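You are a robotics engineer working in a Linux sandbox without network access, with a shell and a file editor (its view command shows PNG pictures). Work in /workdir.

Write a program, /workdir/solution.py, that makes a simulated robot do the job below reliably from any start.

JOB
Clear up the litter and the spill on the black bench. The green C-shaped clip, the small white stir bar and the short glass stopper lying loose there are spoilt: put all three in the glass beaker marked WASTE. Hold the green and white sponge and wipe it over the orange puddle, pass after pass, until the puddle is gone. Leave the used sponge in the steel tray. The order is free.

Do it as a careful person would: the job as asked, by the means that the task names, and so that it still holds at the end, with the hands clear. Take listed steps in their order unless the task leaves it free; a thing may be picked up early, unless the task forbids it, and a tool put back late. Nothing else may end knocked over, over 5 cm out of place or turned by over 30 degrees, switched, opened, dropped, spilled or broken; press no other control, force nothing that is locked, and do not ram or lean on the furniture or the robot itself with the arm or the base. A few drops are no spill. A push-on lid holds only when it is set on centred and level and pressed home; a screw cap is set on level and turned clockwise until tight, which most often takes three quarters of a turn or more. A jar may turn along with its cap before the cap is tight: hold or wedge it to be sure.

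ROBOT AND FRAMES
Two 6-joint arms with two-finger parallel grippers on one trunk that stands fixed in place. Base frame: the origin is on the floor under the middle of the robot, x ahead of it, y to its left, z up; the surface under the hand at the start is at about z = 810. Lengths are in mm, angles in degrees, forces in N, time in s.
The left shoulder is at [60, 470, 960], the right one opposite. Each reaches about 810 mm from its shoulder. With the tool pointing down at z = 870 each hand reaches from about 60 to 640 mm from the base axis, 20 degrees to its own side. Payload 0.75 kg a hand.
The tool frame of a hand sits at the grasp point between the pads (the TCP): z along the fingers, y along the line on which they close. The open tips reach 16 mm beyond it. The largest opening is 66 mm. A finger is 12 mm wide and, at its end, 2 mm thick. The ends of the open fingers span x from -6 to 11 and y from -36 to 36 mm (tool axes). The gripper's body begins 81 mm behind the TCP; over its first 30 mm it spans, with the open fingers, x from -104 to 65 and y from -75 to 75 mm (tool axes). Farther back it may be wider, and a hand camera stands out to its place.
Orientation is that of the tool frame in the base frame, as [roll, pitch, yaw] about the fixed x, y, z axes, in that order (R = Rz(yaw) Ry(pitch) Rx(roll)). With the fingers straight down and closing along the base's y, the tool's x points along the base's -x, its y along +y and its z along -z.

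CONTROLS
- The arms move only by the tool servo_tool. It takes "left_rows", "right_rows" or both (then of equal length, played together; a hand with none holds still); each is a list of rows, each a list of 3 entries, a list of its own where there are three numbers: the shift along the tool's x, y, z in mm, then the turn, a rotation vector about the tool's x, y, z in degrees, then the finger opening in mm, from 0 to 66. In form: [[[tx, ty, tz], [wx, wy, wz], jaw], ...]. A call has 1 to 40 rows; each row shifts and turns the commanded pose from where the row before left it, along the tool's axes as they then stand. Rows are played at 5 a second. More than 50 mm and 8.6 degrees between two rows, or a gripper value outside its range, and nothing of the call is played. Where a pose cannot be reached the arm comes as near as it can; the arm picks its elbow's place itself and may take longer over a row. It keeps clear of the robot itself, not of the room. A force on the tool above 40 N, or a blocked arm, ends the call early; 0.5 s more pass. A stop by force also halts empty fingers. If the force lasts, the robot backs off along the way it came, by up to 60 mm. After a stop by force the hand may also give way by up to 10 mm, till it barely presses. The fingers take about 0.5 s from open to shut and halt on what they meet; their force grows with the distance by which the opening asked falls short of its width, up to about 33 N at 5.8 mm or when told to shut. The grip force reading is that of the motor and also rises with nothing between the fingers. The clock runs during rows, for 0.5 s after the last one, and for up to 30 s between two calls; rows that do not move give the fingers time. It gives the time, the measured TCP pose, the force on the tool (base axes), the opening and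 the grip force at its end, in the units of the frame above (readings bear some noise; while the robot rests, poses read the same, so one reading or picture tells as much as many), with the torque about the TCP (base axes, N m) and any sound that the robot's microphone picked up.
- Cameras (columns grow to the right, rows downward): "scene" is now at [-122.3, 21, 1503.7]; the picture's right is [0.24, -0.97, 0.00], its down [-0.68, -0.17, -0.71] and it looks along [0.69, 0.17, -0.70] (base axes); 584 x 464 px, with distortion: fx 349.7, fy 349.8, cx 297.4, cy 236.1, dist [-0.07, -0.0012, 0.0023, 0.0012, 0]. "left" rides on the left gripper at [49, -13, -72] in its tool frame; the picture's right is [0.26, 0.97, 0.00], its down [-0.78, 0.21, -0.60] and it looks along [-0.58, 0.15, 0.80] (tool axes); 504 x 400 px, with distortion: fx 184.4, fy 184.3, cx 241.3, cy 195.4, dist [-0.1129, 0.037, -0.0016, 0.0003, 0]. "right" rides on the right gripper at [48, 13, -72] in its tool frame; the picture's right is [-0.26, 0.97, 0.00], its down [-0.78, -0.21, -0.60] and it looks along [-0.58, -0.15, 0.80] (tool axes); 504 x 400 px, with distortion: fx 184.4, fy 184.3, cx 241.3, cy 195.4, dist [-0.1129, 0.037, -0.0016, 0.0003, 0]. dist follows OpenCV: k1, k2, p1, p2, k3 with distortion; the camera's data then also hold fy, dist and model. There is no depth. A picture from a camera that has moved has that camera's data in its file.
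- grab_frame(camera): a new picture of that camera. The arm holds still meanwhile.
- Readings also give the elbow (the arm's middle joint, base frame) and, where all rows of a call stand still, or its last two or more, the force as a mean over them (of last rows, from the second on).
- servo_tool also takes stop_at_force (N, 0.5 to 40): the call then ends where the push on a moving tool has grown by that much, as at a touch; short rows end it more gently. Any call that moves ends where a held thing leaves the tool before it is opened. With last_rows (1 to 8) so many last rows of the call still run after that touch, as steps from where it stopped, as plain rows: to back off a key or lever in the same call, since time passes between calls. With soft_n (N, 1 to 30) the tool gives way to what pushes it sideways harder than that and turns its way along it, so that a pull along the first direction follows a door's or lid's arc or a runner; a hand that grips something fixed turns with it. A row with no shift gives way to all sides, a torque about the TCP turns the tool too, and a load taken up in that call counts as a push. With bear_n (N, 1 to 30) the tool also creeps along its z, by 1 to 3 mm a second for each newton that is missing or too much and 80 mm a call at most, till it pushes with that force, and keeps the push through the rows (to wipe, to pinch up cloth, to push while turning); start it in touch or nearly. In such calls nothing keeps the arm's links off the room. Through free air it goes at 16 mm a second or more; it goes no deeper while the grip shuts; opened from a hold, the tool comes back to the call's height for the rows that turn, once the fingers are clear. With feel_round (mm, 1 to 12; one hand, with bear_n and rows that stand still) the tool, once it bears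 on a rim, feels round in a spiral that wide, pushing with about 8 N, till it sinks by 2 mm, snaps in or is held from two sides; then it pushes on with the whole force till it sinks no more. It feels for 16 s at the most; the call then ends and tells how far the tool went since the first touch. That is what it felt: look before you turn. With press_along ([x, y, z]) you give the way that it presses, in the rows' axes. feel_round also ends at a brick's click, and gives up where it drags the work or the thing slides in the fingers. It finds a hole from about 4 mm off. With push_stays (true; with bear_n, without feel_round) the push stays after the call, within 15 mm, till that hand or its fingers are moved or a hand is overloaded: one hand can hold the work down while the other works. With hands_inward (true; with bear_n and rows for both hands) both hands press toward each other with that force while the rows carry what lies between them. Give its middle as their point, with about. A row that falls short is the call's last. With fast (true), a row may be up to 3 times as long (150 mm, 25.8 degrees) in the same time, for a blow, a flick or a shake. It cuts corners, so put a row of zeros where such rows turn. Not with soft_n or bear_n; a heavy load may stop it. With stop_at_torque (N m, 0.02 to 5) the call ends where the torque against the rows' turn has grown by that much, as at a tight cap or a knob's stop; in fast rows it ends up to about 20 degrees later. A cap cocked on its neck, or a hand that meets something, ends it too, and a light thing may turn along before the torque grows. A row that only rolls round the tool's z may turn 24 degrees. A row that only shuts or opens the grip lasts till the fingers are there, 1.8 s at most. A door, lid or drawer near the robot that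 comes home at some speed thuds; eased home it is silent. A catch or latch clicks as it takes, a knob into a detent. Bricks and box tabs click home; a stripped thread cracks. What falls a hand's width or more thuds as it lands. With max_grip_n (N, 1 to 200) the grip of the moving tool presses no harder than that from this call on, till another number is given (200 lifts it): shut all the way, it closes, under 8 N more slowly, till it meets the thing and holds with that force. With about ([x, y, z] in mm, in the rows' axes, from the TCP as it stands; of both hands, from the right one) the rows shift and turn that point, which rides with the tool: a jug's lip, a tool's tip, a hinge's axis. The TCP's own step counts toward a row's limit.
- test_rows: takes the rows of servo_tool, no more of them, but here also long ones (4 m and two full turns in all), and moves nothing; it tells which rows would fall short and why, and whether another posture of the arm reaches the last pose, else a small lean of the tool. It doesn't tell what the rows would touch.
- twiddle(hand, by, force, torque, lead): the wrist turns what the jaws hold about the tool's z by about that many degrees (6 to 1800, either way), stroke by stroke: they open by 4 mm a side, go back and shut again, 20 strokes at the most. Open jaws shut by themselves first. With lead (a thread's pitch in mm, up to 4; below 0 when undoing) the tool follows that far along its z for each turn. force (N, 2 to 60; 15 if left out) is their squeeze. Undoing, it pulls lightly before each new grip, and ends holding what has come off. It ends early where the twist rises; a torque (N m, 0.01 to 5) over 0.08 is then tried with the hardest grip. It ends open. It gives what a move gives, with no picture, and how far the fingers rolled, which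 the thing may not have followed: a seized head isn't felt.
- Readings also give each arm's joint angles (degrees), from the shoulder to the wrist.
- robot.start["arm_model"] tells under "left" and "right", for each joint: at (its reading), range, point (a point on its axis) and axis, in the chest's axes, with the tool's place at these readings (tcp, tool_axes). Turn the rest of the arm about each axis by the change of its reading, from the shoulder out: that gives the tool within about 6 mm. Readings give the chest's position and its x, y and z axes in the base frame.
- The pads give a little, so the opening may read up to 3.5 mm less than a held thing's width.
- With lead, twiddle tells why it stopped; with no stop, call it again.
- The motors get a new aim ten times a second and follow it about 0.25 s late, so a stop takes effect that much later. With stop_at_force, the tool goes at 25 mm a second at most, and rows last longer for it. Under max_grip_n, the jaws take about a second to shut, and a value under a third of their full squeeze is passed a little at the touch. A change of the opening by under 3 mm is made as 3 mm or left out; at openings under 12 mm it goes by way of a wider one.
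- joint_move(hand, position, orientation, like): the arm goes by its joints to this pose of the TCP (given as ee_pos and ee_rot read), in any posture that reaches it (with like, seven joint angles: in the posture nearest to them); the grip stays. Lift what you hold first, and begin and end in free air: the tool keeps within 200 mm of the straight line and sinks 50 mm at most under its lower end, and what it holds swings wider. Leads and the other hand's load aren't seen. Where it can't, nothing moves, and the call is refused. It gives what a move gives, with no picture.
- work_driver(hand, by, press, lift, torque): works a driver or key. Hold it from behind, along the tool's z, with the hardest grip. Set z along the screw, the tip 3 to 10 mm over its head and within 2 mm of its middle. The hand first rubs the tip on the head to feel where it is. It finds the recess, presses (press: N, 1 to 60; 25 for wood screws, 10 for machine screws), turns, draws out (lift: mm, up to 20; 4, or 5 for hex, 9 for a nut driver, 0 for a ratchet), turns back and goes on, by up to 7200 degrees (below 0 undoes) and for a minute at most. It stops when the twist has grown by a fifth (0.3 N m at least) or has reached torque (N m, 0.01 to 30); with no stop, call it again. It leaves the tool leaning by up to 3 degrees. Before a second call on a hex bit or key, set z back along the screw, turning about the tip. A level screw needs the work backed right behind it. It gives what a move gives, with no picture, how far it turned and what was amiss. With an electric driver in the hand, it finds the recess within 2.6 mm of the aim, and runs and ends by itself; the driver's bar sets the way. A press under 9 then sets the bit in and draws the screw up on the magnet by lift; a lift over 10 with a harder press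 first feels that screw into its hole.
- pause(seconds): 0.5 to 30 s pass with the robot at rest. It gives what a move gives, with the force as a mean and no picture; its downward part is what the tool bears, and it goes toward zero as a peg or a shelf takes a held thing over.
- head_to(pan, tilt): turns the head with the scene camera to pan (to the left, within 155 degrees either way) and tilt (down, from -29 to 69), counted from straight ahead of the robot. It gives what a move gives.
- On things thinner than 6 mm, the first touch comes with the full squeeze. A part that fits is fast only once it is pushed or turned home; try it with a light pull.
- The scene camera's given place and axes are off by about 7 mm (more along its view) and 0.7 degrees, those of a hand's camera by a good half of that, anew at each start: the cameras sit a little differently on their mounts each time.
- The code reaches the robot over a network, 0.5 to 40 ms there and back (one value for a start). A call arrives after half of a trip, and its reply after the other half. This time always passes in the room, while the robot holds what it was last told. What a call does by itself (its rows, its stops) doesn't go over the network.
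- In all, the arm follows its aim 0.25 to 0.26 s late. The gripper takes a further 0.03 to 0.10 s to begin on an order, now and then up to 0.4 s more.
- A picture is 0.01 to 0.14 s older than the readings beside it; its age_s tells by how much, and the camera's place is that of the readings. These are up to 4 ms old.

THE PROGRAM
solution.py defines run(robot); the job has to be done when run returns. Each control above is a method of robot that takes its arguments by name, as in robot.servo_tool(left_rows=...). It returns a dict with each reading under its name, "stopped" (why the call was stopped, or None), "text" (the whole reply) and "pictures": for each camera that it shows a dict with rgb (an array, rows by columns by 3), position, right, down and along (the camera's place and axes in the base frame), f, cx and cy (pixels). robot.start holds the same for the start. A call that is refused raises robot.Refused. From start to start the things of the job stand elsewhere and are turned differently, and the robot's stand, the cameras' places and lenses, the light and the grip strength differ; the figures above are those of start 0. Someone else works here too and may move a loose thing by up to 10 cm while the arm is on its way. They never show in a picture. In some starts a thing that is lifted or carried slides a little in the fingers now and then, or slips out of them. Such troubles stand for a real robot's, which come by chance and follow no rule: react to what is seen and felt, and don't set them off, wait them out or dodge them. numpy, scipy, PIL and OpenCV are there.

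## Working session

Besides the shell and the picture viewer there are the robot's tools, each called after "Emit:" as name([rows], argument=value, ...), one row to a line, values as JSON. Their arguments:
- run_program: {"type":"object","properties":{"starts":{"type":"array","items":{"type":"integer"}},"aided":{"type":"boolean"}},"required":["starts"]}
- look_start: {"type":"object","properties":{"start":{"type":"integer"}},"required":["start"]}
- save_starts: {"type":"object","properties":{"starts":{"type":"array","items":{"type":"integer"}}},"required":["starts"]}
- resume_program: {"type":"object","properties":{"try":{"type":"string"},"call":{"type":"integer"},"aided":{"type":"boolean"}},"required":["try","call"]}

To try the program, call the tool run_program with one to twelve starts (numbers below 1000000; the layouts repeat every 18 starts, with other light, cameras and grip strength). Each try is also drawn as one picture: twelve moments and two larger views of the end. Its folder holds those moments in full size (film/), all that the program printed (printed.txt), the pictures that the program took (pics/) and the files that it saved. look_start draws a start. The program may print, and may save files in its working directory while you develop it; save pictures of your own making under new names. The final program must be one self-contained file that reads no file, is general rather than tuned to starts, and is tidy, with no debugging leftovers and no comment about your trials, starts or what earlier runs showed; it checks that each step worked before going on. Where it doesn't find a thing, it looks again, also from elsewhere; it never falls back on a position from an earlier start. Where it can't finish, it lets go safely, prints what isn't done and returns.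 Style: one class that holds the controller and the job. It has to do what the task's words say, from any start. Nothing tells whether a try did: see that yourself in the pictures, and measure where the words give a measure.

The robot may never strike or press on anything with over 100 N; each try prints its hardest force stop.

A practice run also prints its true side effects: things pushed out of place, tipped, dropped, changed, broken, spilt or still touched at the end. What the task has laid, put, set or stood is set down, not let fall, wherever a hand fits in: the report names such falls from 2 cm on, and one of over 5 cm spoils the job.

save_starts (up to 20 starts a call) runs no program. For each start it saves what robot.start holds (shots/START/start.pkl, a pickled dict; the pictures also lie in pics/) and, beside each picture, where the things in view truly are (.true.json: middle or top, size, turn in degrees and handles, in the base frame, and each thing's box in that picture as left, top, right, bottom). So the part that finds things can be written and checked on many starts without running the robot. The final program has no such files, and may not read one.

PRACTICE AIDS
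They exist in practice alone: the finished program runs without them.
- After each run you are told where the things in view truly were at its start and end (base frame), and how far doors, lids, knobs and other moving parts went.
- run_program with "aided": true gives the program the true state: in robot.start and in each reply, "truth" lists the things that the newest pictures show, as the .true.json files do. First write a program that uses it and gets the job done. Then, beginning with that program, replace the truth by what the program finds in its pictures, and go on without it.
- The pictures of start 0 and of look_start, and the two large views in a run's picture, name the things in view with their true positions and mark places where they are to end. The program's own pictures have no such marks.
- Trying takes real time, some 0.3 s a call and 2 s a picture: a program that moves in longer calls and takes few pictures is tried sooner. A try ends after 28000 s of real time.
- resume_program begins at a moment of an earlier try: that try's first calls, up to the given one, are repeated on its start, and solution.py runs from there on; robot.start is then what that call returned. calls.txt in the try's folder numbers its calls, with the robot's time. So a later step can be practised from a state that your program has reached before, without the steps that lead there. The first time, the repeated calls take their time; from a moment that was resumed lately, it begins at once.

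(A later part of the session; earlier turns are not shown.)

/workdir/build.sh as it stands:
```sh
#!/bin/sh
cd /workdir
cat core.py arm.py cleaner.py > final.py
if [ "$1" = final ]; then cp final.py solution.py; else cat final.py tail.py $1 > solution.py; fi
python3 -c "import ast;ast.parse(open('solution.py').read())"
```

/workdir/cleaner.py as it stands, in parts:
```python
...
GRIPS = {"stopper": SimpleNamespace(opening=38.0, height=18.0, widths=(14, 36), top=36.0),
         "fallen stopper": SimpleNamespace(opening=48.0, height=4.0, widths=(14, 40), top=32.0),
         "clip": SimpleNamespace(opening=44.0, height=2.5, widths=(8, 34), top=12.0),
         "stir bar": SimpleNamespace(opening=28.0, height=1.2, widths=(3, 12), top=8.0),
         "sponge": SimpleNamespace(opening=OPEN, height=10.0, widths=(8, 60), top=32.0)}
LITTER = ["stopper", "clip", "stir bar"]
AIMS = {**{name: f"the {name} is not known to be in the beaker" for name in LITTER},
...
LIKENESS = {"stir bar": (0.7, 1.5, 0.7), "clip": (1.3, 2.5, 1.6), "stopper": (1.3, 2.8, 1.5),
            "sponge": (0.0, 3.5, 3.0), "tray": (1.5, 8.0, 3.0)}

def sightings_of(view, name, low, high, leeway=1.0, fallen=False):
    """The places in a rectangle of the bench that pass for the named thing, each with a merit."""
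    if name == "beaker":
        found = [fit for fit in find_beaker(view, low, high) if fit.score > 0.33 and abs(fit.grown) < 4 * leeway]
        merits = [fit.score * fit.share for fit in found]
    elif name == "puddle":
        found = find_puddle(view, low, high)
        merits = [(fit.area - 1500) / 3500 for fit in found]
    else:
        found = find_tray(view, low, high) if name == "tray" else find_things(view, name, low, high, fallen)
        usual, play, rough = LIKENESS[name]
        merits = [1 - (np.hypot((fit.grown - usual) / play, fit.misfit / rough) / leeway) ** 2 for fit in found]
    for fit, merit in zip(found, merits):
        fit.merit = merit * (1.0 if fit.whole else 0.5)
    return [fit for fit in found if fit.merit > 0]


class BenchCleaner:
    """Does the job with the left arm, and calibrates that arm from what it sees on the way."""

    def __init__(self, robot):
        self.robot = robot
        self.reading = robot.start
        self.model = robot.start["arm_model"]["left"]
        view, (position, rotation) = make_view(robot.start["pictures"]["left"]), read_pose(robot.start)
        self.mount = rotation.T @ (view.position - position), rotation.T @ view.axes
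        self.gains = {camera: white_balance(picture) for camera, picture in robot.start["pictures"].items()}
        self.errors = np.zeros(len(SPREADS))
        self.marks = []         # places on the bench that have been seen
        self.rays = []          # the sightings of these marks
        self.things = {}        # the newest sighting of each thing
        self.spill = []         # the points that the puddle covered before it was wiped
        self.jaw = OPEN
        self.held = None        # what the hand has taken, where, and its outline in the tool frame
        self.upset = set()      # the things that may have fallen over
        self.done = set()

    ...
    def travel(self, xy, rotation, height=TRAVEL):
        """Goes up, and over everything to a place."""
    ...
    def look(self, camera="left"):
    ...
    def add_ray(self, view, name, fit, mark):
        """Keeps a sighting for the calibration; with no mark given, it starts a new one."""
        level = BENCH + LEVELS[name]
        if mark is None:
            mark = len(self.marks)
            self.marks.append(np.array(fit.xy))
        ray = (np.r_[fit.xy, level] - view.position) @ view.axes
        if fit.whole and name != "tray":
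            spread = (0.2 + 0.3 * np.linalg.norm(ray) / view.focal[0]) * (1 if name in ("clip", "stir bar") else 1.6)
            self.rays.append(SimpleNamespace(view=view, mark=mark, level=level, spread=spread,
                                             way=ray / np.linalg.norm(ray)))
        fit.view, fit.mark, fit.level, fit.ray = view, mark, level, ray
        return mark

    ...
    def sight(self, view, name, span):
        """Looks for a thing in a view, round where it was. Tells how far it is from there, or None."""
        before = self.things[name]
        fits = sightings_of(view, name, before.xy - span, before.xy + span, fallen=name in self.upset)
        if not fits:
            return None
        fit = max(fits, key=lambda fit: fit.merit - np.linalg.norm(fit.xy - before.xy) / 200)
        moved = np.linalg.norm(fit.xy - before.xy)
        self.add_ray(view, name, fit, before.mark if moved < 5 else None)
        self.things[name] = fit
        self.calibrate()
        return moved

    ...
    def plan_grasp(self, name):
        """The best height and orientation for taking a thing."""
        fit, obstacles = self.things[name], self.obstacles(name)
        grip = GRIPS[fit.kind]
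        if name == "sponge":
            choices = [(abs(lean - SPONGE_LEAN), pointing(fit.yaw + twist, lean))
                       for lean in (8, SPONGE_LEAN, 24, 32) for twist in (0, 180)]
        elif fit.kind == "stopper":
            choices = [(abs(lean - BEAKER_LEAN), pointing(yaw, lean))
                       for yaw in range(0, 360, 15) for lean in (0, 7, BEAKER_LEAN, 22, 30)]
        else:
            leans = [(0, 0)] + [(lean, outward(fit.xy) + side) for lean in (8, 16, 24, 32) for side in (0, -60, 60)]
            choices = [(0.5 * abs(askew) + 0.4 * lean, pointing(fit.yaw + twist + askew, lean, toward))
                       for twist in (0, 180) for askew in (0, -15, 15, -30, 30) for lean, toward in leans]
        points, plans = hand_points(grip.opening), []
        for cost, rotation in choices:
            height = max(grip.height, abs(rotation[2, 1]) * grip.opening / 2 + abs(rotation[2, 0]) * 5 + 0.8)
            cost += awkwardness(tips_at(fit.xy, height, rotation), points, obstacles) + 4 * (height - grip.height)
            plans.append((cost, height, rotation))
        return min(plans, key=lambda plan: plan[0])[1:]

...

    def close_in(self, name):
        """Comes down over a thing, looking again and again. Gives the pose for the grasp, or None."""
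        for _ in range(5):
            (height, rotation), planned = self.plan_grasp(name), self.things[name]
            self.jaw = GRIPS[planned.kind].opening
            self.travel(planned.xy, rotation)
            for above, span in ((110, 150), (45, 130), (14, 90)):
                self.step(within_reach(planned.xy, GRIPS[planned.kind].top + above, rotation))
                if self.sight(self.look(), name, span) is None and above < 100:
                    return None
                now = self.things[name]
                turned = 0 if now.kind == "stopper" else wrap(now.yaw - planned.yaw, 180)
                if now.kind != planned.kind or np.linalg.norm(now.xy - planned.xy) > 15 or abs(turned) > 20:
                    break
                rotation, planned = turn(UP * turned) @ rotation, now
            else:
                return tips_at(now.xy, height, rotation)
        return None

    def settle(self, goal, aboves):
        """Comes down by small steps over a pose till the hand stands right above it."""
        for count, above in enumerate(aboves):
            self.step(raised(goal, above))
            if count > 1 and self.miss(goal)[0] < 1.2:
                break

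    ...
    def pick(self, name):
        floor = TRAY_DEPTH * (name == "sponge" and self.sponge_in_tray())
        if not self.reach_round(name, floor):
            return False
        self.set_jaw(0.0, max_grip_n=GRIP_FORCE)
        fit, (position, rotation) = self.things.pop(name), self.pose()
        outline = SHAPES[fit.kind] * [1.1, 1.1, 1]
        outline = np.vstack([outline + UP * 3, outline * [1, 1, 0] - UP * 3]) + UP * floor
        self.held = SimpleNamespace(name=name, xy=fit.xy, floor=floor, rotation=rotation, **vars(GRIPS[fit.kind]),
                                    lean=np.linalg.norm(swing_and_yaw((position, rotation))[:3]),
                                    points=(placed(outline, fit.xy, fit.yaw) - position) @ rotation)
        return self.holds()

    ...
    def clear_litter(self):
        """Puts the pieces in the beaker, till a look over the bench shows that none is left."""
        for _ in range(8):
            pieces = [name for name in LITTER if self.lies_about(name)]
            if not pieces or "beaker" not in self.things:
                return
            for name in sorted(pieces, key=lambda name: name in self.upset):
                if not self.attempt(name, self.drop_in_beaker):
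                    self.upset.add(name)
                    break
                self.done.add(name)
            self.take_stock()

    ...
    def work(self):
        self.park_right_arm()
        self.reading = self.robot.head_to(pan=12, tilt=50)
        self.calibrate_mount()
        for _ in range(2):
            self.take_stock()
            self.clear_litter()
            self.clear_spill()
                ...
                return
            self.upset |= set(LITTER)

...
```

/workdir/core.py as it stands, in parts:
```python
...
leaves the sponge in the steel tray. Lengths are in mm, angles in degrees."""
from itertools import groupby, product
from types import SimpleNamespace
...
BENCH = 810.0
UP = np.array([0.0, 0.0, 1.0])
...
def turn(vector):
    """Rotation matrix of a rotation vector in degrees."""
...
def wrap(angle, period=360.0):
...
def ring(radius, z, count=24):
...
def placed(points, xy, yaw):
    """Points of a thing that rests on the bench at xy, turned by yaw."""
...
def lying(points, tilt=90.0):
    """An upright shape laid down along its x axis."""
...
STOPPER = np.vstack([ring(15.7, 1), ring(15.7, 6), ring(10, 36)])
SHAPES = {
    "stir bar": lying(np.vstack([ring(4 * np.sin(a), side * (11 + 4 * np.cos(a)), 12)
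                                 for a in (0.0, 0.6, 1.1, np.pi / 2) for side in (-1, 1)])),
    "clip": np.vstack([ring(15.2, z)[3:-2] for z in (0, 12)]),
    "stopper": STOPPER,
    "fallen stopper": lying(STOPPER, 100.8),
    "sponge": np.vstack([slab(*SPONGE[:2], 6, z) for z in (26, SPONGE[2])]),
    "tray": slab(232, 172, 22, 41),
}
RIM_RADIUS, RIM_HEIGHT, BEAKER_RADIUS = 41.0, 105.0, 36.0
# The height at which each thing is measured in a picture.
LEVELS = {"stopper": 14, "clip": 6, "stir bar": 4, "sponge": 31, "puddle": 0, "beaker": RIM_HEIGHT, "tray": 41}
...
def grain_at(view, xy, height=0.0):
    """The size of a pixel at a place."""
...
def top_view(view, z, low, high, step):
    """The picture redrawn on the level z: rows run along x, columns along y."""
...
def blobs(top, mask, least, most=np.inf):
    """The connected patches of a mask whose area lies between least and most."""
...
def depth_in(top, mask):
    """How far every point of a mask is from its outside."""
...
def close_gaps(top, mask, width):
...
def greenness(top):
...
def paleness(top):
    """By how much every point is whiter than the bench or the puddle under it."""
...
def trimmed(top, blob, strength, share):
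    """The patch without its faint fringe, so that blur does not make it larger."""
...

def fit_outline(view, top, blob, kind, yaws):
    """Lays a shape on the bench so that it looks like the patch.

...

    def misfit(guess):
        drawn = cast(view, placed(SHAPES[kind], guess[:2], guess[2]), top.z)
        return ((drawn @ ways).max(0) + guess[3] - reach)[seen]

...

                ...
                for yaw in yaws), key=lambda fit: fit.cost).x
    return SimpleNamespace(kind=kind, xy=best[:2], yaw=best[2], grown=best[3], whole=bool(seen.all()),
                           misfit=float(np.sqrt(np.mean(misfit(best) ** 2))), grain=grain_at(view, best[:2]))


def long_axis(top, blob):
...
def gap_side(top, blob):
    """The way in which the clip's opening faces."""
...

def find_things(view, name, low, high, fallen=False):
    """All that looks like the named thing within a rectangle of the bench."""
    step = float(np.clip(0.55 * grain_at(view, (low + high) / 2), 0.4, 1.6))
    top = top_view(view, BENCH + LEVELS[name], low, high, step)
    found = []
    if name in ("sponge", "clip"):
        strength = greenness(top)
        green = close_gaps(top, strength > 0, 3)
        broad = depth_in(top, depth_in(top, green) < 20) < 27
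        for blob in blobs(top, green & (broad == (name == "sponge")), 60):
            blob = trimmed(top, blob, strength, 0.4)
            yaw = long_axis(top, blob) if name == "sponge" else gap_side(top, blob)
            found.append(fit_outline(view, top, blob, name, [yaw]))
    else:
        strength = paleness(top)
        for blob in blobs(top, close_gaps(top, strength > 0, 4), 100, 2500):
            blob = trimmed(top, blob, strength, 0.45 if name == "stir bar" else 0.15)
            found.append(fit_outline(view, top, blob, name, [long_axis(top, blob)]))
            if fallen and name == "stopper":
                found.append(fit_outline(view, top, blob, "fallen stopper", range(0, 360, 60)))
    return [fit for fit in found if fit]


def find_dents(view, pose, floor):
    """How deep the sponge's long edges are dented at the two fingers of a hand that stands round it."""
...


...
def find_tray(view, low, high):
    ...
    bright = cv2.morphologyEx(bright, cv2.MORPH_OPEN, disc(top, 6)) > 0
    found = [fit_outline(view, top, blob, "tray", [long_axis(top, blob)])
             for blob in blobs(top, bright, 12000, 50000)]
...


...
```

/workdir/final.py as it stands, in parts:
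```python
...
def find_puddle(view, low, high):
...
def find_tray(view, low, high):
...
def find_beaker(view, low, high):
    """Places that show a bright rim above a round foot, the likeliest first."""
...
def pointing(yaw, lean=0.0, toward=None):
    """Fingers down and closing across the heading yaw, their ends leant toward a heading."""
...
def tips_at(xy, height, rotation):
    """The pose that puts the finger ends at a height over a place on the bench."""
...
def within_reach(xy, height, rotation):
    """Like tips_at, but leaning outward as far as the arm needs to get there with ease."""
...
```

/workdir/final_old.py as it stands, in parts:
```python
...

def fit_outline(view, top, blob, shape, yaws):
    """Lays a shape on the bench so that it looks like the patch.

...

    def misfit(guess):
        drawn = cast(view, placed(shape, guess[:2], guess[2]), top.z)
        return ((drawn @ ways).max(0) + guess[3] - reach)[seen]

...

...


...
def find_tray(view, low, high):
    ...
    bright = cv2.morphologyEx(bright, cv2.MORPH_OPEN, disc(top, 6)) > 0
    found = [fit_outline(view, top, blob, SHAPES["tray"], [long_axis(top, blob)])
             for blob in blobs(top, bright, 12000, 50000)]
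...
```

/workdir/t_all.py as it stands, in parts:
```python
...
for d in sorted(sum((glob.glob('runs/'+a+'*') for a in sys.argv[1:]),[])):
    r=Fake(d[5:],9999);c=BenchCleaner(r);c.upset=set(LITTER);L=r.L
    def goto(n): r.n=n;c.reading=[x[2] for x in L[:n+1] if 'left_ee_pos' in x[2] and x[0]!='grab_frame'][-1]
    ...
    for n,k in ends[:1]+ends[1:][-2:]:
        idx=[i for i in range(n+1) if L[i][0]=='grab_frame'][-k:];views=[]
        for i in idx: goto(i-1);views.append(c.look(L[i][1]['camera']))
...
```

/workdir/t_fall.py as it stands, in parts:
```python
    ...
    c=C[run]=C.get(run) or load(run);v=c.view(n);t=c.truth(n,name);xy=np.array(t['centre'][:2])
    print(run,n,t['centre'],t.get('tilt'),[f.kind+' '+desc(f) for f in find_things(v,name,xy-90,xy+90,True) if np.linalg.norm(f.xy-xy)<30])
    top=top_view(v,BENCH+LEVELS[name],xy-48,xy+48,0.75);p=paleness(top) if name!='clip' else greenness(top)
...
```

View /workdir/my/m.png

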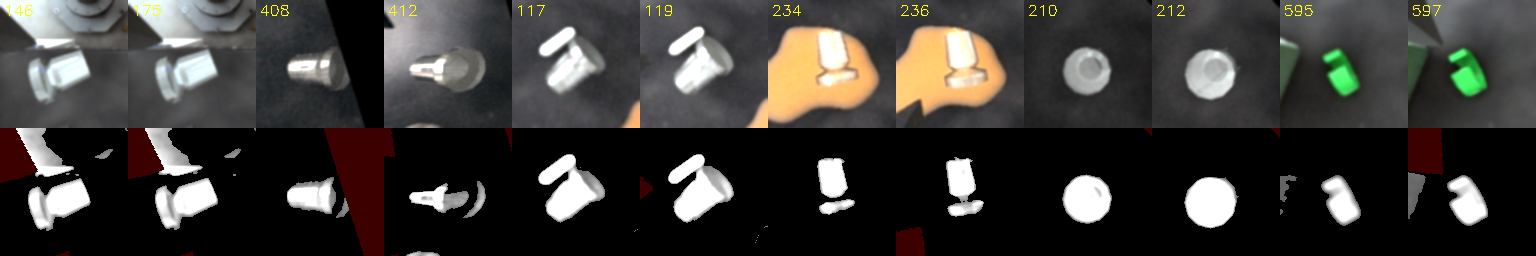

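```bash
cd /workdir && python3 - <<'EOF'
def rep(s,a,b):
    assert s.count(a)==1,(s.count(a),a)
    return s.replace(a,b)
s=open('core.py').read()
s=rep(s,'''    "fallen stopper": lying(STOPPER, 100.8),
''','')
s=rep(s,'''RIM_RADIUS, RIM_HEIGHT''','''# How else a thing may come to rest after a fall.
FALLEN = {"stopper": [lying(STOPPER, 100.8), lying(STOPPER, 180)],
          "clip": [lying(np.vstack([ring(14.5, z) for z in (0, 12)])) @ turn(UP * 90)]}
RIM_RADIUS, RIM_HEIGHT''')
s=rep(s,'def fit_outline(view, top, blob, kind, yaws):','def fit_outline(view, top, blob, shape, yaws):')
s=rep(s,'placed(SHAPES[kind], guess[:2], guess[2])','placed(shape, guess[:2], guess[2])')
s=rep(s,'return SimpleNamespace(kind=kind, xy','return SimpleNamespace(shape=shape, xy')
s=rep(s,'fit_outline(view, top, blob, "tray", ','fit_outline(view, top, blob, SHAPES["tray"], ')
a=s.index('def find_things('); b=s.index('def find_dents(')
s=s[:a]+'''def find_things(view, name, low, high, fallen=False):
    """All that looks like the named thing within a rectangle of the bench, if need be also fallen over."""
    step = float(np.clip(0.55 * grain_at(view, (low + high) / 2), 0.4, 1.6))
    top = top_view(view, BENCH + LEVELS[name], low, high, step)
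    if name in ("sponge", "clip"):
        strength = greenness(top)
        green = close_gaps(top, strength > 0, 3)
        broad = depth_in(top, depth_in(top, green) < 20) < 27
        patches = [trimmed(top, blob, strength, 0.4) for blob in blobs(top, green & (broad == (name == "sponge")), 60)]
    else:
        strength = paleness(top)
        patches = [trimmed(top, blob, strength, 0.45 if name == "stir bar" else 0.15)
                   for blob in blobs(top, close_gaps(top, strength > 0, 4), 100, 2500)]
    found = []
    for blob in patches:
        yaw = gap_side(top, blob) if name == "clip" else long_axis(top, blob)
        found.append(fit_outline(view, top, blob, SHAPES[name], [yaw]))
        found += [fit_outline(view, top, blob, shape, range(0, 360, 60)) for shape in FALLEN.get(name, []) if fallen]
    return [fit for fit in found if fit]


'''+s[b:]
s=rep(s,'from itertools import','from collections import Counter\nfrom itertools import')
open('core.py','w').write(s)

s=open('cleaner.py').read()
s=rep(s,'''         "fallen stopper": SimpleNamespace(opening=48.0, height=4.0, widths=(14, 40), top=32.0),
''','')
s=rep(s,'''widths=(8, 60), top=32.0)}
''','''widths=(8, 60), top=32.0),
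         "fallen": SimpleNamespace(opening=52.0, height=3.0, widths=(8, 42), top=36.0)}
''')
s=rep(s,'''        fit.merit = merit * (1.0 if fit.whole else 0.5)
''','''        fit.kind = "fallen" if name in FALLEN and fit.shape is not SHAPES[name] else name
        fit.merit = merit * (1.0 if fit.whole else 0.5) * (1.0 if fit.kind == name else 0.9)
''')
s=rep(s,'''        self.upset = set()      # the things that may have fallen over
''','''        self.upset = Counter()  # failed tries for each piece; after one it may lie any way up
''')
s=rep(s,'if fit.whole and name != "tray":','if fit.whole and name != "tray" and name not in self.upset:')
s=rep(s,'''        before = self.things[name]
        fits = sightings_of(view, name, before.xy - span, before.xy + span, fallen=name in self.upset)
        if not fits:
''','''        before, upset = self.things[name], name in self.upset
        fits = sightings_of(view, name, before.xy - span, before.xy + span, 2.0 if upset else 1.0, upset)
        fits = [fit for fit in fits if not upset or np.linalg.norm(fit.xy - before.xy) < 15]
        if not fits:
''')
s=rep(s,'''            choices = [(0.5 * abs(askew) + 0.4 * lean, pointing(fit.yaw + twist + askew, lean, toward))
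                       for twist in (0, 180) for askew in (0, -15, 15, -30, 30) for lean, toward in leans]
''','''            askews = range(-90, 90, 15) if fit.kind == "fallen" else range(-30, 31, 15)
            choices = [(0.5 * abs(askew) + 0.4 * lean, pointing(fit.yaw + twist + askew, lean, toward))
                       for twist in (0, 180) for askew in askews for lean, toward in leans]
''')
a=s.index('    def close_in(self'); b=s.index('    def settle(self')
s=s[:a]+'''    def close_in(self, name):
        """Comes down over a thing, looking again and again. Gives the pose for the grasp, or None."""
        for count in range(5):
            (height, rotation), planned = self.plan_grasp(name), self.things[name]
            self.jaw = GRIPS[planned.kind].opening
            self.travel(planned.xy, rotation)
            for above, span in ((110, 150), (45, 130), (14, 90)):
                self.step(within_reach(planned.xy, GRIPS[planned.kind].top + above, rotation))
                if self.sight(self.look(), name, span) is None and above < 100 and name not in self.upset:
                    return None
                now = self.things[name]
                if planned.kind == "fallen" and count > 0:
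                    now.kind, now.yaw = planned.kind, planned.yaw
                turned = 0 if now.kind == "stopper" else wrap(now.yaw - planned.yaw, 180)
                if now.kind != planned.kind or np.linalg.norm(now.xy - planned.xy) > 15 or abs(turned) > 20:
                    break
                rotation, planned = turn(UP * turned) @ rotation, now
            else:
                return tips_at(now.xy, height, rotation)
        return None

'''+s[b:]
s=rep(s,'outline = SHAPES[fit.kind] * [1.1, 1.1, 1]','outline = fit.shape * [1.1, 1.1, 1]')
s=rep(s,'''        for _ in range(8):
            pieces''','''        for _ in range(7):
            pieces''')
s=rep(s,'sorted(pieces, key=lambda name: name in self.upset)','sorted(pieces, key=lambda name: self.upset[name])')
s=rep(s,'self.upset.add(name)','self.upset[name] += 1')
s=rep(s,'self.upset |= set(LITTER)','self.upset.update(set(LITTER) - self.done)')
open('cleaner.py','w').write(s)
EOF
./build.sh; sed -i "s/c.upset=set(LITTER)/c.upset=Counter()/; s/        idx=\[i for/        c.upset=Counter(LITTER if n>30 else [])\n        idx=[i for/" t_all.py; python3 t_all.py 019 011 | cut -c1-150; sed -i "s/\[f.kind+' '+desc(f) for f in find_things(v,name,xy-90,xy+90,True) if np.linalg.norm(f.xy-xy)<30\]/[(f.kind,f.xy.round(),round(f.yaw),round(f.merit,2)) for f in sorted(sightings_of(v,name,xy-90,xy+90,2.0,True),key=lambda f:-f.merit) if np.linalg.norm(f.xy-xy)<20][:2]/" t_fall.py; python3 t_fall.py | sed 's/np.float64//g; s/array//g'
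```

```text
011_start10 | ss[246. 178.] ccccc[260. 247.] sssss[339.  63.] wet3480 |  wet3470 |  wet0 NO sponge
011_start13 | ss[260.  72.] ccc[316. 101.] ssss[406.  73.] wet2729 |  wet2997 |  wet0
011_start14 | ss[418.  64.] ccc[273. 252.] sss[268. 172.] wet3190 |  wet3193 |  wet0
011_start15 | ssss[399.  78.] cccc[290.  98.] ssss[380.  20.] wet3283 |  wet3257 NO beaker |  wet0 NO beaker
011_start16 | ss[315.   7.] cccc[315. 234.] ss[409.  26.] wet3147 |  wet3143 |  wet0
011_start17 | sss[271.  50.] cccc[260. 119.] ssss[421.  34.] wet3405 |  wet3322 |  wet0
011_start5 | ss[268.  72.] ccc[303. 130.] sss[368.  55.] wet3309 |  wet3320 |  wet0
011_start7 | ss[308.  -7.] cc[251. 222.] ssss[304. 167.] wet3289 |  wet3271 |  wet0
019_start100 | ss[256. 180.] cc[269. 247.] ss[349.  67.] wet3304 |  wet3334 |  wet0
019_start101 | sss[342.  60.] ccc[327. 327.] ssss[415. 127.] wet3409 |  wet3319 |  wet0
019_start102 | ss[279.  29.] cc[255. 105.] ssss[328. 166.] wet3262 |  wet3246 |  wet0
019_start103 | ssss[266.  75.] ccccc[322. 108.] sssssss[412.  80.] wet2632 | ss[266.  76.] wet2992 | ss[266.  76.] wet3165
019_start104 | ss[420.  66.] ccc[273. 258.] sss[269. 176.] wet3325 |  wet3290 |  wet0
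019_start105 | ssss[398.  83.] ccc[289. 102.] ssss[379.  26.] wet3097 | fff[583. 330.] wet3076 NO beaker | fcc[593. 336.] wet0 NO beaker
019_start106 | ss[322.  20.] cccc[321. 245.] ss[415.  40.] wet3331 |  wet3296 |  wet0
019_start107 | sss[274.  53.] ccc[263. 121.] ssss[424.  37.] wet3166 |  wet3163 |  wet0 NO beaker
019_start108 | sss[395.  89.] cc[279.  96.] ss[348.  59.] wet3403 |  wet3387 |  wet0
023_start103 146 [250.0, 58.0, 824.0] 101 []
023_start103 175 [250.0, 58.0, 824.0] 101 []
023_start26 408 [485.0, 240.0, 824.0] 101 [('stopper', ([487., 236.]), 84, (0.54)), ('fallen', ([488., 233.]), 272, (0.1))]
023_start26 412 [485.0, 240.0, 824.0] 101 []
023_start9 117 [390.0, 147.0, 824.0] 101 [('fallen', ([386., 141.]), 212, (0.47))]
023_start9 119 [390.0, 147.0, 824.0] 101 [('fallen', ([386., 142.]), 211, (0.44))]
023_start14 234 [387.0, 230.0, 824.0] 101 [('fallen', ([380., 230.]), 187, (0.57)), ('fallen', ([378., 229.]), 4, (0.02))]
023_start14 236 [387.0, 230.0, 824.0] 101 [('fallen', ([381., 231.]), 185, (0.57)), ('stopper', ([383., 231.]), -165, (0.1))]
023_start1 210 [321.0, 73.0, 828.0] 180 [('fallen', ([322.,  77.]), -5, (0.83)), ('stopper', ([326.,  72.]), 95, (0.69))]
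023_start1 212 [321.0, 73.0, 828.0] 180 [('fallen', ([322.,  77.]), -5, (0.74)), ('stopper', ([326.,  71.]), 109, (0.38))]
023_start103 595 [348.0, 53.0, 824.0] 90 [('fallen', ([354.,  52.]), 26, (0.87)), ('clip', ([354.,  51.]), -65, (0.29))]
023_start103 597 [348.0, 53.0, 824.0] 90 [('fallen', ([354.,  52.]), 26, (0.87)), ('clip', ([354.,  50.]), 117, (0.47))]
```

```bash
cd /workdir && python3 - <<'EOF'
s=open('cleaner.py').read()
a=s.index('def sightings_of('); b=s.index('class BenchCleaner')
s=s[:a]+'''def sightings_of(view, name, low, high, leeway=1.0, fallen=False):
    """The places in a rectangle of the bench that pass for the named thing, each with a merit."""
    if name == "beaker":
        found = [fit for fit in find_beaker(view, low, high) if fit.score > 0.33 and abs(fit.grown) < 4 * leeway]
    elif name == "puddle":
        found = find_puddle(view, low, high)
    else:
        found = find_tray(view, low, high) if name == "tray" else find_things(view, name, low, high, fallen)
    for fit in found:
        fit.kind = name
        if name == "beaker":
            fit.merit = fit.score * fit.share
        elif name == "puddle":
            fit.merit = (fit.area - 1500) / 3500
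        else:
            usual, play, rough = LIKENESS[name]
            unlike = np.hypot((fit.grown - usual) / play, fit.misfit / rough)
            fit.merit = 1 - (unlike / leeway) ** 2
            if fallen and name in FALLEN and (unlike > 0.8 or fit.shape is not SHAPES[name]):
                fit.kind, fit.merit = "fallen", 0.9 * fit.merit
        fit.merit *= 1.0 if fit.whole else 0.5
    return [fit for fit in found if fit.merit > 0]


'''+s[b:]
open('cleaner.py','w').write(s)
EOF
./build.sh; python3 t_fall.py | sed 's/np.float64//g; s/array//g' | cut -c1-110 | sed -n '3p;9p;11p'
```

```text
023_start26 408 [485.0, 240.0, 824.0] 101 [('fallen', ([487., 236.]), 84, (0.48)), ('fallen', ([488., 233.]), 
023_start1 210 [321.0, 73.0, 828.0] 180 [('fallen', ([322.,  77.]), -5, (0.83)), ('fallen', ([326.,  72.]), 95
023_start103 595 [348.0, 53.0, 824.0] 90 [('fallen', ([354.,  52.]), 26, (0.87)), ('fallen', ([354.,  51.]), -
```

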